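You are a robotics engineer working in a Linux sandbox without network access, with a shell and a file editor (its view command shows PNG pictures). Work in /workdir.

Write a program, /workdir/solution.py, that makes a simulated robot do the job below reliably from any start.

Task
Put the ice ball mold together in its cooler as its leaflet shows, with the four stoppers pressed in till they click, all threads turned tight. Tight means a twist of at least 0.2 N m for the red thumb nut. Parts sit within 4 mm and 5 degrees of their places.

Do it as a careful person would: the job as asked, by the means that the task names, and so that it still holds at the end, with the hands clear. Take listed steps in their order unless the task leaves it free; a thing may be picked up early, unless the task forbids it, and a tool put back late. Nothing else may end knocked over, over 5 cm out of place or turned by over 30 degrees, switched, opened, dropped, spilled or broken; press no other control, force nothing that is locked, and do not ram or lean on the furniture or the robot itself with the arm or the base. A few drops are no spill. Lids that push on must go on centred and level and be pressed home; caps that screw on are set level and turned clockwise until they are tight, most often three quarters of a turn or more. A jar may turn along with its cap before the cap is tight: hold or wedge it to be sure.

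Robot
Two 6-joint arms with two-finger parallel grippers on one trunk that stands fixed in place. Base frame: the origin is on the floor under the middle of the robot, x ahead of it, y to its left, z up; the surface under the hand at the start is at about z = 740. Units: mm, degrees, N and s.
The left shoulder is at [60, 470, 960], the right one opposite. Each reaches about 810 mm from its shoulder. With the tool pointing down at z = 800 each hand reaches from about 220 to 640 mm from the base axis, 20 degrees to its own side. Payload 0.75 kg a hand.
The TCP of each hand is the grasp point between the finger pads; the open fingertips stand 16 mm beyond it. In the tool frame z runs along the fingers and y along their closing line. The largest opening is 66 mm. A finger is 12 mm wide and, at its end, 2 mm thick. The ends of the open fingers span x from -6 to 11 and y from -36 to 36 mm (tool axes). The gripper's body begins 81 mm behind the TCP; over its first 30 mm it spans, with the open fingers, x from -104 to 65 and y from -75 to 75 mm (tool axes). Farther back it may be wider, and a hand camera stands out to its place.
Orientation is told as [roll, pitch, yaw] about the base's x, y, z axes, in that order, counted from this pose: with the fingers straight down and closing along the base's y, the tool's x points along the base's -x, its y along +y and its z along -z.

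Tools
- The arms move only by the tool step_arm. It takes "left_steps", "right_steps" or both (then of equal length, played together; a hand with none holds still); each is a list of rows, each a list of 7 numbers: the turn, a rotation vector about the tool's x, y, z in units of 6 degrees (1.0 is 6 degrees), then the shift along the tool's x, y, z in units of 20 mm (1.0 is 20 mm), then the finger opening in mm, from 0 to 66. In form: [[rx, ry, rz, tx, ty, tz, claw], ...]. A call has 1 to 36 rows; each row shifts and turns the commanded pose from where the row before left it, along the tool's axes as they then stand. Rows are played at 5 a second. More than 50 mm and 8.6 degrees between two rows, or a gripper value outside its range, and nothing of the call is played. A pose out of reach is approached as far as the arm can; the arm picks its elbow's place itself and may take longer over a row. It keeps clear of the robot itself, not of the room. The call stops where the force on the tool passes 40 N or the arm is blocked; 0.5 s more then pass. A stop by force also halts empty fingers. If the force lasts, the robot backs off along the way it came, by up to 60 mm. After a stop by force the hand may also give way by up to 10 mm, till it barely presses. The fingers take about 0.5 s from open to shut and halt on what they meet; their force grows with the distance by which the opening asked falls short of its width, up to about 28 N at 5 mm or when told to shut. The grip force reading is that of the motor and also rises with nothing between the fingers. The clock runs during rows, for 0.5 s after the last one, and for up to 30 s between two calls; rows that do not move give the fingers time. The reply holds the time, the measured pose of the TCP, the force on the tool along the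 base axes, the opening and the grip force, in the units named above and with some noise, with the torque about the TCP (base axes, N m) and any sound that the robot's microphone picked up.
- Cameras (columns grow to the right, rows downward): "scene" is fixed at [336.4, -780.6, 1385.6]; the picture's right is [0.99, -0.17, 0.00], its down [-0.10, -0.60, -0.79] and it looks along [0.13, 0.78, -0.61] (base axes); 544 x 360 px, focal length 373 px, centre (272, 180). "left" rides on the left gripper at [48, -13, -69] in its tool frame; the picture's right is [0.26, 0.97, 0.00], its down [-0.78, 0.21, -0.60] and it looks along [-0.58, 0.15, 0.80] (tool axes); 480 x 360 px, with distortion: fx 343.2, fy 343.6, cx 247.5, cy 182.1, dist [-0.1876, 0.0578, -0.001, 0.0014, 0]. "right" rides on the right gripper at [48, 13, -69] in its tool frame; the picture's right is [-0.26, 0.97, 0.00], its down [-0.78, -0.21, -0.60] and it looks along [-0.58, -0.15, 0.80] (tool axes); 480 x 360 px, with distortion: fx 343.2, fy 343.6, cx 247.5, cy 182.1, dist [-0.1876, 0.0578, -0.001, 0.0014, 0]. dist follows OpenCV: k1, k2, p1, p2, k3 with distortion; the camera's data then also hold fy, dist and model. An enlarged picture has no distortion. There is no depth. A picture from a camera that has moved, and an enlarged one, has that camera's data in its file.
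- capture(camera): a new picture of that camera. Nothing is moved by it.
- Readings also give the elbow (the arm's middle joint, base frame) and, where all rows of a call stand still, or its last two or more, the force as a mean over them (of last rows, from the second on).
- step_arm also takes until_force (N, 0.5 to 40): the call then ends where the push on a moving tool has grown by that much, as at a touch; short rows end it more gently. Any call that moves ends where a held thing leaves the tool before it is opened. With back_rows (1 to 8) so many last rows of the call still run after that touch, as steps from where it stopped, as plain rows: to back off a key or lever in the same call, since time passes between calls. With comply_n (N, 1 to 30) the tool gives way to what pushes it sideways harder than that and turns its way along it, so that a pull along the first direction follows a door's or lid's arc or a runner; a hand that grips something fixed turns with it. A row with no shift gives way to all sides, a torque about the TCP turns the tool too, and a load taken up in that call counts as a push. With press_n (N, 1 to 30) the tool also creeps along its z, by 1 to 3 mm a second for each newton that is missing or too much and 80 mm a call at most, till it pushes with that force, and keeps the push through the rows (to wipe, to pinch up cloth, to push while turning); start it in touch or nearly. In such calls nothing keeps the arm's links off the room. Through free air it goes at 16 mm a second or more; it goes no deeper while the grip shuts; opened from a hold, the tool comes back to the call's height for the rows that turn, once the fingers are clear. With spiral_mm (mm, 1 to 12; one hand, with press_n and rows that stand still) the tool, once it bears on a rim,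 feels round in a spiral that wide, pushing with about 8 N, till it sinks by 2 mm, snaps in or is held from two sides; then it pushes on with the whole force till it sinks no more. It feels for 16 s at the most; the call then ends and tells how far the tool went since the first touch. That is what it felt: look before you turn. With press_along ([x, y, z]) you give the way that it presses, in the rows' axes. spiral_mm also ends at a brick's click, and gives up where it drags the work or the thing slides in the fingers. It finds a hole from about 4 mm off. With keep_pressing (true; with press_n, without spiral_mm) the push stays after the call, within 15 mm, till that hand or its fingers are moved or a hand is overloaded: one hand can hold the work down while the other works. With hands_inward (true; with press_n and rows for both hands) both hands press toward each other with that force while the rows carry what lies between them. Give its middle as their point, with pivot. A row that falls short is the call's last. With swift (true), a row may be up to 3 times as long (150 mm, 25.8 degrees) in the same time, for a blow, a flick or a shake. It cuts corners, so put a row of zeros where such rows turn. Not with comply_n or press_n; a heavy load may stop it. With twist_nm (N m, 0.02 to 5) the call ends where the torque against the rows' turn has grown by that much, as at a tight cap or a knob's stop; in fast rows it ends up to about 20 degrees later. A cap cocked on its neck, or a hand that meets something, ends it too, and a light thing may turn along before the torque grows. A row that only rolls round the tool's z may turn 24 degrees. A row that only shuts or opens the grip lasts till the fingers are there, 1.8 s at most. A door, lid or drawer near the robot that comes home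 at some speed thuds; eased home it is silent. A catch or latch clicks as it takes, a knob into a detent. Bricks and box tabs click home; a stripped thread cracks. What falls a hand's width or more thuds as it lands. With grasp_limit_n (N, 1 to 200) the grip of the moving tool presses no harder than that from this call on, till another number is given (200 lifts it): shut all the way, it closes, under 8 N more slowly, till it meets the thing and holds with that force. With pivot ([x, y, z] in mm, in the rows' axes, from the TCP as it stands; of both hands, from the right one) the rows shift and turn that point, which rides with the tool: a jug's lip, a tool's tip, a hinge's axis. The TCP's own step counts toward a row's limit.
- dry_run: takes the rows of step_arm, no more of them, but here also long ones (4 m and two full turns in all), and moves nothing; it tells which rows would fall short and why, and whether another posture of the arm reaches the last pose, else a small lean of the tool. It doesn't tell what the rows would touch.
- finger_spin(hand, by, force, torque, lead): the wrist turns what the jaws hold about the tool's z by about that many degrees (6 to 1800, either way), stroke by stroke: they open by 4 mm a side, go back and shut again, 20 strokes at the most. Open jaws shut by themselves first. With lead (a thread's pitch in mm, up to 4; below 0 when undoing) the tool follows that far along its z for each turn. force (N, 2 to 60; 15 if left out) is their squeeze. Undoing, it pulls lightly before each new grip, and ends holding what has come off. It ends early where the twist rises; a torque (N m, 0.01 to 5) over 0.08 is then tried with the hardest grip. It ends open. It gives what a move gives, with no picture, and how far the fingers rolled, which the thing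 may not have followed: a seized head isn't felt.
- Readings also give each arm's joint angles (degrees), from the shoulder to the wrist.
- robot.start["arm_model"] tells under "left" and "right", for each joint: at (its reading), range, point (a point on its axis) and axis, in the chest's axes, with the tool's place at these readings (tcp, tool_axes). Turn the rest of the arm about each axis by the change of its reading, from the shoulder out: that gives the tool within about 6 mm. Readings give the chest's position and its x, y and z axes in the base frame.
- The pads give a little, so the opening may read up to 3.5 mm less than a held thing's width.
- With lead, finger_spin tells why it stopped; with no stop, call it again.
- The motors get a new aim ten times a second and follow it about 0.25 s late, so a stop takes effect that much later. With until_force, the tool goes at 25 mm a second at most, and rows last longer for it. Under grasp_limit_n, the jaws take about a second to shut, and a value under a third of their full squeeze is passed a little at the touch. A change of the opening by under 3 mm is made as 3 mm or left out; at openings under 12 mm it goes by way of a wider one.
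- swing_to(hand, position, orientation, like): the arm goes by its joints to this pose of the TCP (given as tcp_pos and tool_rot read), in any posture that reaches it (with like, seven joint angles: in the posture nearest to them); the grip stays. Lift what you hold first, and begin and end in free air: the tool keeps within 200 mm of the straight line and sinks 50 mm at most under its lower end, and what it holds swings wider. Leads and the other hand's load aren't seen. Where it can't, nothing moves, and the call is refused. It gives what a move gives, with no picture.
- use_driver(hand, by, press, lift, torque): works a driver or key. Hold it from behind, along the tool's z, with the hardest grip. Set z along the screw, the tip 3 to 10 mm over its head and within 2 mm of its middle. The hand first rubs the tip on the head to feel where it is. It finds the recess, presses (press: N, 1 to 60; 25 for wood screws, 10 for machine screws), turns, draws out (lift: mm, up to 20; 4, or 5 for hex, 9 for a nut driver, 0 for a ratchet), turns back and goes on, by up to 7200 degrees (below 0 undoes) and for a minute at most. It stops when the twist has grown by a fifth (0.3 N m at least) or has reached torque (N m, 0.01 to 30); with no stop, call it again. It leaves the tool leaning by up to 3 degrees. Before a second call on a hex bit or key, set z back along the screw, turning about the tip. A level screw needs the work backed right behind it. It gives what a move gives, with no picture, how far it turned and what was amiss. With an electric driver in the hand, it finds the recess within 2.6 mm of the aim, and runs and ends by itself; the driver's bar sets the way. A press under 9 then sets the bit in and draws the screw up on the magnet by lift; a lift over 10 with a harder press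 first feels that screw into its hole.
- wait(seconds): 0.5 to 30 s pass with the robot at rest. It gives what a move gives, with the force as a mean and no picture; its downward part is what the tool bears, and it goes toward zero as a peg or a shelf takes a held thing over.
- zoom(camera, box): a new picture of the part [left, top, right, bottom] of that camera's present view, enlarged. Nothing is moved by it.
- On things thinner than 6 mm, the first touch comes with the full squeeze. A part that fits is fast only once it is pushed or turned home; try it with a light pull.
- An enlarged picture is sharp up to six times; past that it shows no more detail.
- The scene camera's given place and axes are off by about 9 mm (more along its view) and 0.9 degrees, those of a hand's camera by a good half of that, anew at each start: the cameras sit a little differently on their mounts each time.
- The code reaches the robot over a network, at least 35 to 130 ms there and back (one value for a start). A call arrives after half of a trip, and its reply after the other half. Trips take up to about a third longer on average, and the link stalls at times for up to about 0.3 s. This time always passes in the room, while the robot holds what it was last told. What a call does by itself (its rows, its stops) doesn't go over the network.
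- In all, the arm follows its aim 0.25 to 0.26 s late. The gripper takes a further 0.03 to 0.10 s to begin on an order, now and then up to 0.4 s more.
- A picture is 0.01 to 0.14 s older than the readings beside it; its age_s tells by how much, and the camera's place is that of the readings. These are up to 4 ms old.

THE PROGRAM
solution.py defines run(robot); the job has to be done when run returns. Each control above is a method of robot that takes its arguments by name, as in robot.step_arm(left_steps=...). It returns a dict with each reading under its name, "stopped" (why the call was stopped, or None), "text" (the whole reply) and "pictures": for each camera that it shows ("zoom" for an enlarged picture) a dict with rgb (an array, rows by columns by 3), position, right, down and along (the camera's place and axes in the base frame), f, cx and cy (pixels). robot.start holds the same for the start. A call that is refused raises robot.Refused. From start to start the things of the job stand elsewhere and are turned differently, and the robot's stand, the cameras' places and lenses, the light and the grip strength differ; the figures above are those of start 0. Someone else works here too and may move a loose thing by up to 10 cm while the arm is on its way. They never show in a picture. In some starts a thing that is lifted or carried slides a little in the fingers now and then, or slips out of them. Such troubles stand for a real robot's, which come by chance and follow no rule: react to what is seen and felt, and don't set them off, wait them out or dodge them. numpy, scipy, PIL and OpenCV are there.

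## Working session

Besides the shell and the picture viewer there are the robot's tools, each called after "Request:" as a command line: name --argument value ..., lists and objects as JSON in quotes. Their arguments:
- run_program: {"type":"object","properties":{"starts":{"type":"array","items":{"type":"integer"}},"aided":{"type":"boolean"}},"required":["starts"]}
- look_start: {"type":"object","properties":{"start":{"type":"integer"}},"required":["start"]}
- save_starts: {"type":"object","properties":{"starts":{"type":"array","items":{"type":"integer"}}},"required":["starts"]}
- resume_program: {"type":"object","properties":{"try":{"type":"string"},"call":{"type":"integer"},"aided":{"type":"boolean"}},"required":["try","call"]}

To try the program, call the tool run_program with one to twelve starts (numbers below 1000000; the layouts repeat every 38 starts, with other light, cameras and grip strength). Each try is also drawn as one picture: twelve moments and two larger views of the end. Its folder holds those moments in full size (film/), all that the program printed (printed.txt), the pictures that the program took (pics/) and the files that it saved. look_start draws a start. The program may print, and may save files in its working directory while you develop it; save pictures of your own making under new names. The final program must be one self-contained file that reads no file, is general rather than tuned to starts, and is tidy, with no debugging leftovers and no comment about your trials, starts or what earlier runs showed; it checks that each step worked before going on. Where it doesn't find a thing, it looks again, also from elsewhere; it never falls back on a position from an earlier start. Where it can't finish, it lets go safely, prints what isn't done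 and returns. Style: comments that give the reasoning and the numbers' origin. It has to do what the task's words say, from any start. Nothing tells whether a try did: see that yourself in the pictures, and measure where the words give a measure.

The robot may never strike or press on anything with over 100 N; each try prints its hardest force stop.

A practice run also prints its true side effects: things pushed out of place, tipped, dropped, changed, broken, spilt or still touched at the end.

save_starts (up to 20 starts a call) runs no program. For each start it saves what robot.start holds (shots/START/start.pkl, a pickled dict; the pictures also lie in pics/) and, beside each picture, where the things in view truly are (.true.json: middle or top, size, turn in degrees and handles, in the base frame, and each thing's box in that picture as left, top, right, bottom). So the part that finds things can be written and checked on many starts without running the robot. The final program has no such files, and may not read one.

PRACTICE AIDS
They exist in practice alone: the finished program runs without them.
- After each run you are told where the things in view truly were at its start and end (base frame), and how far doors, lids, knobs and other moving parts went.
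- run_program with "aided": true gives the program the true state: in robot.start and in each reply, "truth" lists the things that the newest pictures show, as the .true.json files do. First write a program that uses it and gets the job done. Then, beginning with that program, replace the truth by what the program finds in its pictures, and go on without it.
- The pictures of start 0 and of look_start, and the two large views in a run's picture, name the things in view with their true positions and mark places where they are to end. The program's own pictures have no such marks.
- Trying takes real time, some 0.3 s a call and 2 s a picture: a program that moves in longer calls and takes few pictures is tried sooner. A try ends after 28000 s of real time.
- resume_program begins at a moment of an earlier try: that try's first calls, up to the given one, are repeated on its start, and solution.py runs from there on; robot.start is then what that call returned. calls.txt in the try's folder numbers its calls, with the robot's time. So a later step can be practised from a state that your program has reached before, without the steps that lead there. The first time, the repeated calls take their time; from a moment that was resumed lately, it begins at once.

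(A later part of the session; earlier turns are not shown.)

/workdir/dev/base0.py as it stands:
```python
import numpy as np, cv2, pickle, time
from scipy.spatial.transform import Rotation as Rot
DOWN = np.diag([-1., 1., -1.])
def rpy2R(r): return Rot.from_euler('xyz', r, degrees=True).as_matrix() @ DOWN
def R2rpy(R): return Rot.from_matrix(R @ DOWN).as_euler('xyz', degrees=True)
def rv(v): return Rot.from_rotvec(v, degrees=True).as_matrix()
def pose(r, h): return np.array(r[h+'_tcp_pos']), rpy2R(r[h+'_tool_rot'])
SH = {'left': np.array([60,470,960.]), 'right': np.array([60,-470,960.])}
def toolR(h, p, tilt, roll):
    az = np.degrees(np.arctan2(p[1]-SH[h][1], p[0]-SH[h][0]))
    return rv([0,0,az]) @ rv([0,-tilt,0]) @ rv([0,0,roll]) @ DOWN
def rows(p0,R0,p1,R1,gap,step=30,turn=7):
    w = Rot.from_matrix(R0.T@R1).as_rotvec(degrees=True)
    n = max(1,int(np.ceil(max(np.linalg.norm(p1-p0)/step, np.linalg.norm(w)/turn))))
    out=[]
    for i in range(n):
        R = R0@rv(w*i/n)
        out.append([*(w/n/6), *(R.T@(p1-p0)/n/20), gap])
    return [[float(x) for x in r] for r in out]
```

```bash
cd /workdir && grep -E '^(start|zero|y|z|x|wait|turn)' runs/005_start1/printed.txt | head -62 | sed 's/ 65.9 None \[\]//' ; cd runs/005_start1/pics; ls | tr '\n' ' '; python3 -c "
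import cv2,numpy as np,glob
s=sorted(glob.glob('*_scene.png'))[1:]; l=sorted(glob.glob('*_left.png'))[1:]
cv2.imwrite('/workdir/dev/v/a.png',np.vstack([np.hstack([cv2.imread(a),cv2.imread(b)]) for a,b in zip(s,l)]))"
```

```text
start 0.0 [410.3, 299.3, 1056.0] [0.4, 0.7, -0.1] [-0.4, -0.6, -0.1] [-0.03, 0.01, -0.03] [26.0, 6.4, 0.0, 82.9, -0.1, 91.6, 25.8] 65.9 None ['scene', 'right', 'left']
zero 0.8 [410.0, 298.8, 1055.9] [0.3, 0.7, -0.1] [-1.3, -0.1, -1.6] [0.03, -0.14, 0.04] [26.0, 6.4, 0.0, 82.9, 0.1, 91.6, 25.8]
zero 1.6 [410.0, 298.8, 1055.9] [0.3, 0.7, -0.1] [-1.7, -0.3, -1.3] [0.03, -0.14, -0.01] [26.0, 6.4, 0.0, 82.9, 0.1, 91.6, 25.8]
y1 2.5 [410.3, 299.2, 1055.9] [0.3, 0.7, -0.1] [2.2, -1.3, 1.4] [0.12, -0.06, 0.01] [25.9, 6.4, 0.0, 82.9, 0.1, 91.6, 25.8]
y1 3.3 [410.5, 299.7, 1055.9] [0.3, 0.7, -0.1] [2.4, -0.7, 0.8] [0.07, -0.09, 0.03] [25.8, 6.4, 0.0, 82.9, 0.1, 91.6, 25.7]
y1 4.2 [411.1, 301.1, 1055.7] [0.3, 0.7, -0.1] [7.0, -4.4, 2.3] [0.09, -0.01, 0.01] [25.6, 6.4, 0.0, 82.9, 0.1, 91.6, 25.5]
y1 5.0 [411.5, 301.8, 1055.6] [0.3, 0.7, -0.2] [6.5, -2.4, 2.5] [0.07, -0.05, -0.01] [25.5, 6.4, 0.0, 82.9, 0.1, 91.6, 25.3]
y1 5.9 [411.3, 302.6, 1055.0] [0.3, 0.9, -0.2] [6.9, -3.6, 3.6] [0.14, 0.09, 0.01] [25.5, 6.4, 0.0, 83.0, 0.1, 91.6, 25.2]
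y1 6.8 [411.0, 303.8, 1053.3] [0.4, 1.1, -0.2] [9.7, -5.1, 4.5] [0.04, 0.26, 0.0] [25.3, 6.4, 0.0, 83.4, 0.1, 91.5, 25.1]
y1 7.6 [411.1, 304.0, 1052.9] [0.4, 1.1, -0.2] [10.0, -4.9, 3.7] [0.06, 0.23, 0.0] [25.3, 6.4, 0.0, 83.4, 0.1, 91.4, 25.0]
y1 8.4 [411.1, 304.9, 1051.4] [0.5, 1.2, -0.2] [10.8, -5.2, 3.3] [0.05, 0.26, 0.01] [25.1, 6.4, 0.0, 83.7, 0.1, 91.3, 24.9]
y-1 9.3 [411.1, 305.0, 1051.4] [0.5, 1.2, -0.2] [3.9, -2.3, -1.5] [-0.07, 0.02, 0.0] [25.1, 6.4, 0.0, 83.7, 0.1, 91.3, 24.8]
y-1 10.1 [411.1, 305.0, 1051.4] [0.5, 1.2, -0.2] [4.4, -2.5, -0.5] [-0.07, -0.02, -0.03] [25.1, 6.4, 0.0, 83.7, 0.1, 91.3, 24.8]
y-1 11.0 [411.1, 305.1, 1051.5] [0.5, 1.2, -0.2] [4.3, -2.2, 0.4] [-0.11, 0.01, 0.0] [25.1, 6.4, 0.0, 83.7, 0.1, 91.3, 24.8]
y-1 11.8 [411.1, 305.1, 1051.5] [0.5, 1.2, -0.2] [1.4, 0.4, -3.9] [-0.12, -0.05, 0.0] [25.1, 6.4, 0.0, 83.7, 0.1, 91.3, 24.8]
y-1 12.7 [410.3, 303.8, 1051.7] [0.5, 1.2, -0.2] [2.5, -0.9, -1.3] [0.02, 0.2, -0.03] [25.3, 6.4, 0.0, 83.7, 0.1, 91.3, 25.0]
y-1 13.5 [410.1, 303.3, 1051.7] [0.5, 1.2, -0.2] [-1.0, 1.1, -2.1] [0.0, 0.14, -0.04] [25.4, 6.4, 0.0, 83.7, 0.1, 91.3, 25.2]
y-1 14.3 [409.7, 302.3, 1051.8] [0.5, 1.2, -0.2] [-2.6, 2.1, -4.5] [-0.04, 0.1, 0.0] [25.6, 6.4, 0.0, 83.7, 0.1, 91.3, 25.3]
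y-1 15.2 [409.9, 300.9, 1052.7] [0.4, 1.0, -0.2] [-5.1, 3.0, -4.0] [-0.09, 0.02, -0.02] [25.7, 6.4, 0.0, 83.5, 0.1, 91.3, 25.5]
z1 16.0 [410.4, 300.8, 1053.0] [0.3, 0.9, -0.2] [0.1, 0.3, -0.8] [0.05, 0.32, -0.02] [25.8, 6.4, 0.0, 83.5, 0.1, 91.1, 25.6]
z1 16.9 [411.4, 299.7, 1053.0] [0.2, 0.5, -0.2] [5.2, -1.4, 4.4] [0.06, 0.33, -0.01] [25.8, 6.4, 0.0, 83.5, 0.1, 90.8, 25.6]
z1 17.7 [410.8, 299.9, 1050.0] [0.2, 0.7, -0.2] [5.9, -2.6, 4.3] [0.03, 0.24, -0.03] [25.8, 6.3, 0.0, 84.0, 0.1, 90.4, 25.6]
z1 18.6 [411.1, 299.8, 1049.0] [0.2, 0.5, -0.2] [4.7, -1.4, 4.2] [0.04, 0.24, -0.04] [25.8, 6.3, 0.0, 84.2, 0.1, 90.0, 25.6]
z1 19.6 [411.3, 299.8, 1046.9] [0.2, 0.5, -0.2] [5.1, -2.6, 4.0] [0.03, 0.28, -0.02] [25.8, 6.3, 0.0, 84.6, 0.1, 89.6, 25.6]
z1 20.4 [411.8, 299.7, 1045.7] [0.1, 0.4, -0.2] [4.5, -1.4, 3.6] [0.03, 0.27, -0.02] [25.8, 6.3, 0.0, 84.8, 0.1, 89.3, 25.6]
z1 21.3 [410.9, 299.6, 1042.8] [0.2, 0.6, -0.1] [5.1, -2.7, 4.3] [0.04, 0.28, -0.05] [25.9, 6.3, 0.0, 85.4, 0.1, 88.9, 25.7]
z1 22.1 [410.5, 299.7, 1040.8] [0.2, 0.6, -0.1] [5.1, -2.4, 4.2] [0.04, 0.23, 0.0] [25.9, 6.3, 0.0, 85.8, 0.1, 88.5, 25.7]
z-1 23.0 [410.2, 299.9, 1040.7] [0.3, 0.7, -0.1] [-2.9, 1.4, -3.0] [-0.16, -0.22, -0.02] [25.9, 6.3, 0.0, 85.8, 0.1, 88.6, 25.7]
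z-1 23.8 [409.4, 300.1, 1040.6] [0.4, 1.0, -0.1] [-3.6, 2.0, -5.3] [-0.15, -0.17, -0.04] [25.9, 6.3, 0.0, 85.8, 0.1, 89.0, 25.7]
z-1 24.6 [409.5, 300.3, 1042.6] [0.4, 1.0, -0.1] [-3.5, 1.5, -4.8] [-0.19, -0.21, 0.03] [25.9, 6.3, 0.0, 85.4, 0.1, 89.3, 25.7]
z-1 25.6 [409.4, 300.3, 1044.1] [0.4, 1.0, -0.1] [-3.1, 2.1, -4.0] [-0.16, -0.23, 0.0] [25.9, 6.3, 0.0, 85.1, 0.1, 89.6, 25.7]
z-1 26.4 [409.2, 300.4, 1046.3] [0.4, 1.0, -0.1] [-3.2, 2.3, -5.2] [-0.16, -0.21, 0.01] [25.9, 6.4, 0.0, 84.7, 0.1, 90.1, 25.7]
z-1 27.3 [409.3, 300.3, 1048.4] [0.4, 1.1, -0.1] [-2.7, 1.1, -3.9] [-0.18, -0.21, 0.0] [25.9, 6.4, 0.0, 84.3, 0.1, 90.5, 25.7]
z-1 28.1 [409.4, 300.4, 1050.2] [0.4, 1.0, -0.1] [-3.3, 1.5, -5.0] [-0.2, -0.16, 0.0] [25.9, 6.4, 0.0, 84.0, 0.1, 90.8, 25.7]
z-1 29.0 [409.5, 300.4, 1052.2] [0.4, 1.0, -0.1] [-3.6, 1.6, -5.4] [-0.17, -0.2, 0.0] [25.9, 6.4, 0.0, 83.6, 0.1, 91.2, 25.7]
x1 29.8 [409.5, 300.3, 1052.2] [0.4, 1.0, -0.1] [5.2, -2.1, 0.0] [-0.13, -0.02, -0.03] [25.9, 6.3, 0.0, 83.6, 0.1, 91.2, 25.7]
x1 30.7 [408.8, 299.1, 1051.8] [0.4, 1.0, -0.1] [12.1, -3.5, 2.4] [-0.1, 0.04, -0.02] [26.1, 6.3, 0.0, 83.6, 0.1, 91.2, 25.9]
x1 31.6 [407.0, 300.0, 1051.0] [0.5, 1.3, -0.1] [11.8, -5.5, 3.0] [0.01, 0.21, -0.03] [26.1, 6.1, 0.0, 84.1, 0.1, 91.2, 25.9]
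x1 32.4 [404.1, 300.2, 1051.4] [0.5, 1.2, -0.1] [12.0, -5.4, 2.8] [0.02, 0.26, -0.01] [26.2, 5.6, 0.0, 84.7, 0.1, 91.1, 26.0]
x1 33.3 [403.2, 300.1, 1051.8] [0.5, 1.2, -0.1] [11.6, -5.7, 3.5] [0.04, 0.2, -0.03] [26.3, 5.4, 0.0, 84.8, 0.1, 91.1, 26.1]
x1 34.1 [400.7, 299.6, 1051.4] [0.5, 1.3, -0.2] [11.7, -5.4, 3.3] [0.05, 0.24, -0.02] [26.5, 5.1, 0.0, 85.4, 0.1, 90.9, 26.3]
x1 35.0 [398.7, 300.0, 1051.5] [0.5, 1.2, -0.2] [11.7, -4.9, 2.3] [0.05, 0.25, -0.01] [26.6, 4.7, 0.0, 85.9, 0.1, 90.8, 26.4]
x1 35.8 [397.1, 299.4, 1052.3] [0.5, 1.2, -0.2] [12.4, -5.8, 3.6] [0.02, 0.17, -0.03] [26.8, 4.4, 0.0, 86.1, 0.1, 90.8, 26.5]
x-1 36.6 [397.1, 299.4, 1052.3] [0.5, 1.2, -0.2] [2.0, -0.7, -0.4] [-0.03, 0.11, -0.01] [26.8, 4.4, 0.0, 86.1, 0.1, 90.8, 26.5]
x-1 37.5 [397.2, 299.3, 1052.4] [0.5, 1.2, -0.2] [-3.2, 1.3, -3.6] [-0.07, 0.08, -0.02] [26.8, 4.4, 0.0, 86.1, 0.1, 90.8, 26.5]
x-1 38.3 [398.1, 298.7, 1054.5] [0.3, 0.8, -0.2] [-6.6, 2.6, -3.5] [-0.12, -0.05, 0.02] [26.8, 4.4, 0.0, 85.7, 0.1, 90.8, 26.5]
x-1 39.2 [399.9, 297.8, 1056.8] [0.1, 0.4, -0.2] [-9.3, 3.6, -4.5] [-0.18, -0.21, 0.0] [26.8, 4.4, 0.0, 85.2, 0.1, 90.9, 26.5]
x-1 40.0 [402.1, 298.7, 1056.3] [0.1, 0.4, -0.2] [-9.2, 2.9, -5.0] [-0.16, -0.15, 0.03] [26.6, 4.8, 0.0, 84.9, 0.1, 90.9, 26.3]
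x-1 40.9 [403.8, 298.6, 1056.9] [0.1, 0.4, -0.2] [-8.9, 3.2, -5.7] [-0.21, -0.2, 0.03] [26.4, 5.0, 0.0, 84.5, 0.1, 91.0, 26.2]
x-1 41.7 [406.3, 298.5, 1056.3] [0.1, 0.4, -0.2] [-8.4, 4.0, -5.4] [-0.16, -0.2, 0.02] [26.3, 5.5, 0.0, 83.9, 0.1, 91.1, 26.1]
x-1 42.6 [408.7, 299.0, 1056.2] [0.1, 0.5, -0.1] [-8.5, 3.5, -5.1] [-0.18, -0.19, -0.02] [26.1, 5.9, 0.0, 83.4, 0.1, 91.2, 25.9]
z+80 44.0 [409.6, 298.5, 981.0] [0.0, 0.1, -0.2] [-0.1, -0.9, 4.6] [-0.02, 0.22, 0.02] [26.1, 7.4, 0.0, 95.9, 0.1, 76.8, 25.8]
wait 45.7 [409.6, 298.5, 980.5] [-0.1, 0.1, -0.2] [-0.4, -0.6, 3.8] [0.06, 0.26, 0.04] [26.1, 7.4, 0.0, 96.0, 0.1, 76.7, 25.8]
z-80 47.1 [411.5, 298.4, 1047.1] [0.7, 1.6, -0.1] [2.0, -1.2, -5.1] [-0.21, -0.16, -0.01] [26.0, 7.3, 0.0, 83.4, 0.1, 91.1, 25.8]
wait 48.8 [411.6, 298.5, 1047.6] [0.7, 1.6, -0.1] [1.8, -0.9, -4.8] [-0.18, -0.19, 0.0] [26.0, 7.3, 0.0, 83.2, 0.1, 91.2, 25.8]
z+80 50.2 [409.6, 298.7, 981.1] [0.0, 0.1, -0.2] [0.4, -1.1, 3.4] [0.02, 0.25, 0.03] [26.1, 7.4, 0.0, 95.9, 0.1, 76.8, 25.8]
wait 51.8 [409.5, 298.8, 980.7] [-0.1, 0.1, -0.2] [0.6, -0.7, 5.0] [0.05, 0.28, 0.03] [26.1, 7.4, 0.0, 96.0, 0.1, 76.7, 25.8]
z-80 53.3 [410.9, 298.8, 1047.6] [0.7, 1.6, -0.1] [2.5, -0.2, -4.6] [-0.15, -0.15, 0.0] [26.0, 7.2, 0.0, 83.4, 0.1, 91.2, 25.8]
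wait 54.9 [410.8, 298.8, 1048.5] [0.7, 1.6, -0.1] [1.3, -0.1, -5.9] [-0.19, -0.17, 0.03] [26.0, 7.2, 0.0, 83.2, 0.1, 91.3, 25.8]
turn+shift 56.1 [353.4, 305.6, 1054.1] [0.3, 1.2, -17.7] [9.6, -4.4, 4.1] [0.15, 0.21, 0.05] [29.3, -3.5, 0.0, 95.3, -0.1, 89.5, 11.6]
zero 58.7 [445.9, 302.1, 944.3] [0.0, 1.2, -23.3] [-9.4, 4.8, -0.1] [0.01, 0.25, 0.05] [23.5, 15.7, 0.0, 91.5, 0.0, 74.1, 0.1]
zero 61.8 [545.4, 203.8, 890.7] [0.0, -28.6, -28.8] [-9.1, 4.7, 1.4] [0.09, 0.23, 0.01] [28.7, 27.1, 0.0, 89.4, 0.0, 35.0, -0.1]
000_left.json 000_left.png 000_right.json 000_right.png 000_scene.json 000_scene.png 073_scene.json 073_scene.png 074_left.json 074_left.png 077_scene.json 077_scene.png 078_left.json 078_left.png 081_scene.json 081_scene.png 082_left.json 082_left.png 085_scene.json 085_scene.png 086_left.json 086_left.png 
```

View /workdir/dev/v/a.png

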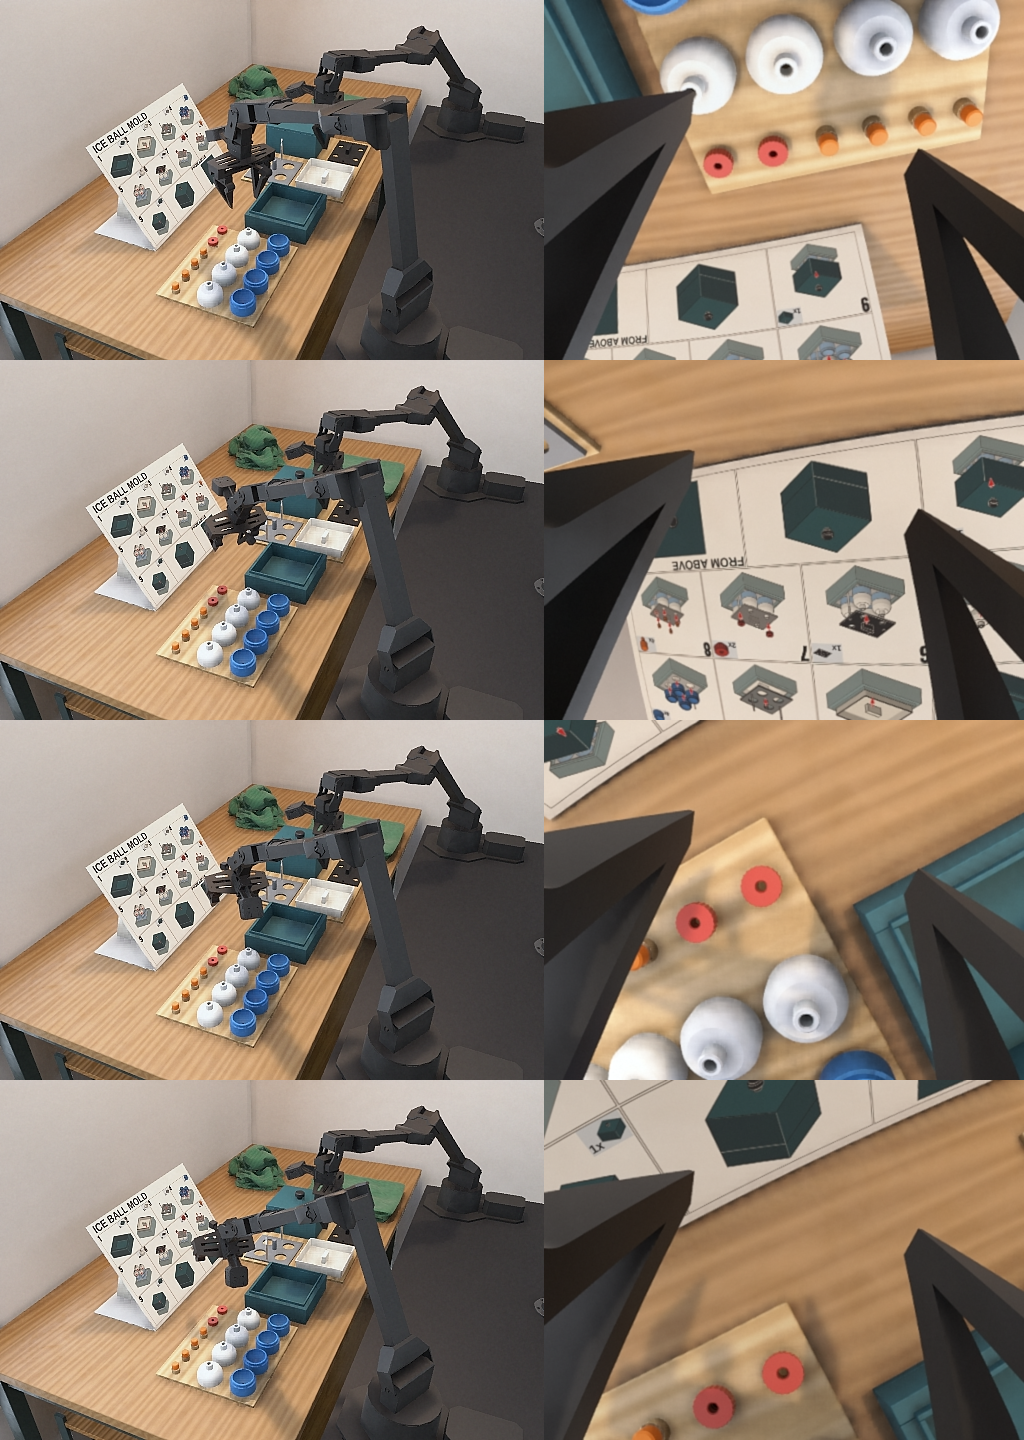

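```bash
cd /workdir && cat >> dev/base0.py <<'EOF'
def proj(p, X):
    d=np.asarray(X,float)-p['position']; z=d@p['along']
    x=d@p['right']/z; y=d@p['down']/z
    if 'dist' in p:
        k=p['dist']; r2=x*x+y*y; s=1+k[0]*r2+k[1]*r2*r2
        x,y=x*s+2*k[2]*x*y+k[3]*(r2+2*x*x), y*s+k[2]*(r2+2*y*y)+2*k[3]*x*y
    return np.stack([p['f']*x+p['cx'], p.get('fy',p['f'])*y+p['cy']],-1), z
def zoom_at(robot, cam, p, X, size):
    uv,z=proj(p,X); H,W=p['rgb'].shape[:2]
    hh=min(H/2,max(H/12,p['f']*size/z/2)); hw=hh*W/H
    u=np.clip(uv[0],hw,W-hw); v=np.clip(uv[1],hh,H-hh)
    return robot.zoom(camera=cam, box=[float(u-hw),float(v-hh),float(u+hw),float(v+hh)])
EOF
cat dev/base0.py > solution.py; cat >> solution.py <<'EOF'
def run(robot):
    np.set_printoptions(precision=2, suppress=True, linewidth=200)
    sc=robot.start['pictures']['scene']; T=robot.start['truth']
    if isinstance(T,dict): T=T['things']
    out=[]
    def keep(name,r,extra=None):
        out.append((name,r,extra))
    for h,s in (('left',1),('right',-1)):
        p=np.array([380,s*600,1050.])
        robot.swing_to(hand=h,position=list(p),orientation=list(R2rpy(toolR(h,p,0,0))))
    seen=set()
    for t in T:
        keep(t['name'], zoom_at(robot,'scene',sc,t['centre'],max(t['size'])*1.25))
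    d=[t for t in T if 'dome' in t['name']][-1]['centre']
    r=zoom_at(robot,'scene',sc,np.array(d)+[80,20,-20],80); keep('nuts',r)
    print([t for t in r['truth'] if 'nut' in t['name']], len(r['truth']))
    h='left' if sc['position'][1]>0 else 'right'; s=1 if h=='left' else -1
    p=np.array([480,s*520,1000.])
    for tilt,roll in ((0,0),(0,45),(0,90),(0,135),(0,-45),(0,-90),(0,-135)):
        r=robot.swing_to(hand=h,position=list(p),orientation=list(R2rpy(toolR(h,p,tilt,roll))))
        r=robot.wait(seconds=0.5)
        keep('hand', zoom_at(robot,'scene',sc,p+[0,0,50],200), r)
    for g in (66,56,46,36,26,16,8,0):
        r=robot.step_arm(**{h+'_steps':[[0,0,0,0,0,0,g]]*3})
        keep('gap',robot.zoom(camera=h,box=[0,0,480,360]),r)
        print(g,r[h+'_finger_gap'],r[h+'_grasp_force'], {k:v for k,v in out[-1][1]['pictures']['zoom'].items() if k in('f','fy','cx','cy')})
    pickle.dump((robot.start,out),open('data.pkl','wb'))
EOF
```

```text
(no output)
```

Request:
run_program --starts '[0,22]' --aided true

```text
start 0: the program ran to its end; ended at 38 s after 56 calls; force stops 0; side effects: none; picture: runs/006_start0/film.png
truly, at the start (base frame, mm): mold cooler middle [448.0, 29.0, 768.0], turned -91.0 degrees; water pan middle [373.0, -158.0, 763.0], turned -90.0 degrees; mold carrier middle [537.0, -159.0, 789.0], turned -90.0 degrees; blue mold cup middle [357.0, 392.0, 766.0], turned -92.0 degrees; white mold dome middle [437.0, 389.0, 770.0], turned -92.0 degrees; blue mold cup middle [355.0, 325.0, 766.0], turned -92.0 degrees; white mold dome middle [435.0, 322.0, 770.0], turned -92.0 degrees; blue mold cup middle [353.0, 258.0, 766.0], turned -92.0 degrees; white mold dome middle [433.0, 255.0, 770.0], turned -92.0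 degrees; blue mold cup middle [353.0, 170.0, 766.0], turned 1.0 degrees; white mold dome middle [431.0, 188.0, 770.0], turned -92.0 degrees; clamp plate middle [351.0, -348.0, 761.0], turned -90.0 degrees; cooler hood middle [523.0, -349.0, 808.0], turned -90.0 degrees; orange stopper middle [527.0, 436.0, 748.0], turned 74.0 degrees; orange stopper middle [523.0, 383.0, 756.0], turned 177.0 degrees; orange stopper middle [515.0, 315.0, 761.0], turned -92.0 degrees
truly, at the end (base frame, mm): mold cooler middle [448.0, 29.0, 768.0], turned -91.0 degrees; water pan middle [373.0, -158.0, 763.0], turned -90.0 degrees; mold carrier middle [537.0, -159.0, 789.0], turned -90.0 degrees; blue mold cup middle [357.0, 392.0, 766.0], turned -92.0 degrees; white mold dome middle [437.0, 389.0, 770.0], turned -92.0 degrees; blue mold cup middle [355.0, 325.0, 766.0], turned -92.0 degrees; white mold dome middle [435.0, 322.0, 770.0], turned -92.0 degrees; blue mold cup middle [353.0, 258.0, 766.0], turned -92.0 degrees; white mold dome middle [433.0, 255.0, 770.0], turned -92.0 degrees; blue mold cup middle [353.0, 170.0, 766.0], turned 1.0 degrees; white mold dome middle [431.0, 188.0, 770.0], turned -92.0 degrees; clamp plate middle [351.0, -348.0, 761.0], turned -90.0 degrees; cooler hood middle [523.0, -349.0, 808.0], turned -90.0 degrees; orange stopper middle [527.0, 436.0, 748.0], turned 74.0 degrees; orange stopper middle [523.0, 383.0, 756.0], turned 177.0 degrees; orange stopper middle [515.0, 315.0, 761.0], turned -92.0 degrees
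[] 16
66 66.1 0.0 {'f': 295.2, 'cx': 249.6, 'cy': 180.6}
56 56.0 0.0 {'f': 295.2, 'cx': 249.6, 'cy': 180.6}
46 46.1 0.1 {'f': 295.2, 'cx': 249.6, 'cy': 180.6}
36 36.0 0.0 {'f': 295.2, 'cx': 249.6, 'cy': 180.6}
26 26.1 0.1 {'f': 295.2, 'cx': 249.6, 'cy': 180.6}
16 15.9 0.1 {'f': 295.2, 'cx': 249.6, 'cy': 180.6}
8 8.1 0.0 {'f': 295.2, 'cx': 249.6, 'cy': 180.6}
0 0.0 22.5 {'f': 295.2, 'cx': 249.6, 'cy': 180.6}

start 22: the program ran to its end; ended at 37 s after 56 calls; force stops 0; side effects: none; picture: runs/006_start22/film.png
truly, at the start (base frame, mm): mold cooler middle [521.0, 36.0, 768.0], turned -92.0 degrees; water pan middle [416.0, -155.0, 763.0], turned 99.0 degrees; mold carrier middle [595.0, -167.0, 789.0], turned -90.0 degrees; blue mold cup middle [413.0, 385.0, 766.0], turned -89.0 degrees; white mold dome middle [493.0, 386.0, 770.0], turned -89.0 degrees; blue mold cup middle [414.0, 318.0, 766.0], turned -89.0 degrees; white mold dome middle [494.0, 319.0, 770.0], turned -89.0 degrees; blue mold cup middle [415.0, 251.0, 766.0], turned -89.0 degrees; white mold dome middle [495.0, 252.0, 770.0], turned -89.0 degrees; blue mold cup middle [416.0, 184.0, 766.0], turned -89.0 degrees; white mold dome middle [496.0, 185.0, 770.0], turned -89.0 degrees; clamp plate middle [401.0, -308.0, 761.0], turned -179.0 degrees; cooler hood middle [582.0, -357.0, 808.0], turned -90.0 degrees; orange stopper middle [592.0, 407.0, 756.0], turned 127.0 degrees; orange stopper middle [573.0, 357.0, 761.0], turned -89.0 degrees; orange stopper middle [590.0, 320.0, 756.0], turned 129.0 degrees
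truly, at the end (base frame, mm): mold cooler middle [521.0, 36.0, 768.0], turned -92.0 degrees; water pan middle [416.0, -155.0, 763.0], turned 99.0 degrees; blue mold cup middle [413.0, 385.0, 766.0], turned -89.0 degrees; white mold dome middle [493.0, 386.0, 770.0], turned -89.0 degrees; blue mold cup middle [414.0, 318.0, 766.0], turned -89.0 degrees; white mold dome middle [494.0, 319.0, 770.0], turned -89.0 degrees; blue mold cup middle [415.0, 251.0, 766.0], turned -89.0 degrees; white mold dome middle [495.0, 252.0, 770.0], turned -89.0 degrees; blue mold cup middle [416.0, 184.0, 766.0], turned -89.0 degrees; white mold dome middle [496.0, 185.0, 770.0], turned -89.0 degrees; clamp plate middle [401.0, -308.0, 761.0], turned -179.0 degrees; cooler hood middle [582.0, -357.0, 808.0], turned -90.0 degrees; orange stopper middle [592.0, 407.0, 756.0], turned 127.0 degrees; orange stopper middle [573.0, 357.0, 761.0], turned -89.0 degrees; orange stopper middle [590.0, 320.0, 756.0], turned 129.0 degrees; orange stopper middle [575.0, 273.0, 761.0], turned -89.0 degrees
[] 16
66 65.9 0.0 {'f': 295.2, 'cx': 249.6, 'cy': 180.6}
56 56.1 0.1 {'f': 295.2, 'cx': 249.6, 'cy': 180.6}
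46 46.0 0.0 {'f': 295.2, 'cx': 249.6, 'cy': 180.6}
36 35.9 0.0 {'f': 295.2, 'cx': 249.6, 'cy': 180.6}
26 26.0 0.0 {'f': 295.2, 'cx': 249.6, 'cy': 180.6}
16 16.0 0.0 {'f': 295.2, 'cx': 249.6, 'cy': 180.6}
8 8.0 0.1 {'f': 295.2, 'cx': 249.6, 'cy': 180.6}
0 0.0 26.1 {'f': 295.2, 'cx': 249.6, 'cy': 180.6}
```

```bash
cd /workdir && cat > dev/util.py <<'EOF'
import cv2, numpy as np
def sheet(ims, cols, name='a'):
    H=max(i.shape[0] for i in ims); W=max(i.shape[1] for i in ims)
    ims=[cv2.copyMakeBorder(i,0,H-i.shape[0],0,W-i.shape[1],0) for i in ims]
    while len(ims)%cols: ims.append(np.zeros_like(ims[0]))
    cv2.imwrite(f'/workdir/dev/v/{name}.png',np.vstack([np.hstack(ims[i:i+cols]) for i in range(0,len(ims),cols)])[:,:,::-1])
EOF
cd dev; python3 -c "
import pickle; from util import *
s,a=pickle.load(open('../runs/006_start0/data.pkl','rb'))
s,b=pickle.load(open('../runs/006_start22/data.pkl','rb'))
g=lambda d,i:d[i][1]['pictures']['zoom']['rgb']
sheet([g(a,0),g(a,1),g(a,2),g(a,11),g(a,12),g(b,2),g(b,3),g(b,4),g(b,13),g(b,14),g(b,16),g(b,12)],3,'a')
sheet([g(b,i) for i in range(17,24)]+[g(b,i) for i in (24,26,28,29,31)],3,'b')
"
```

```text
(no output)
```

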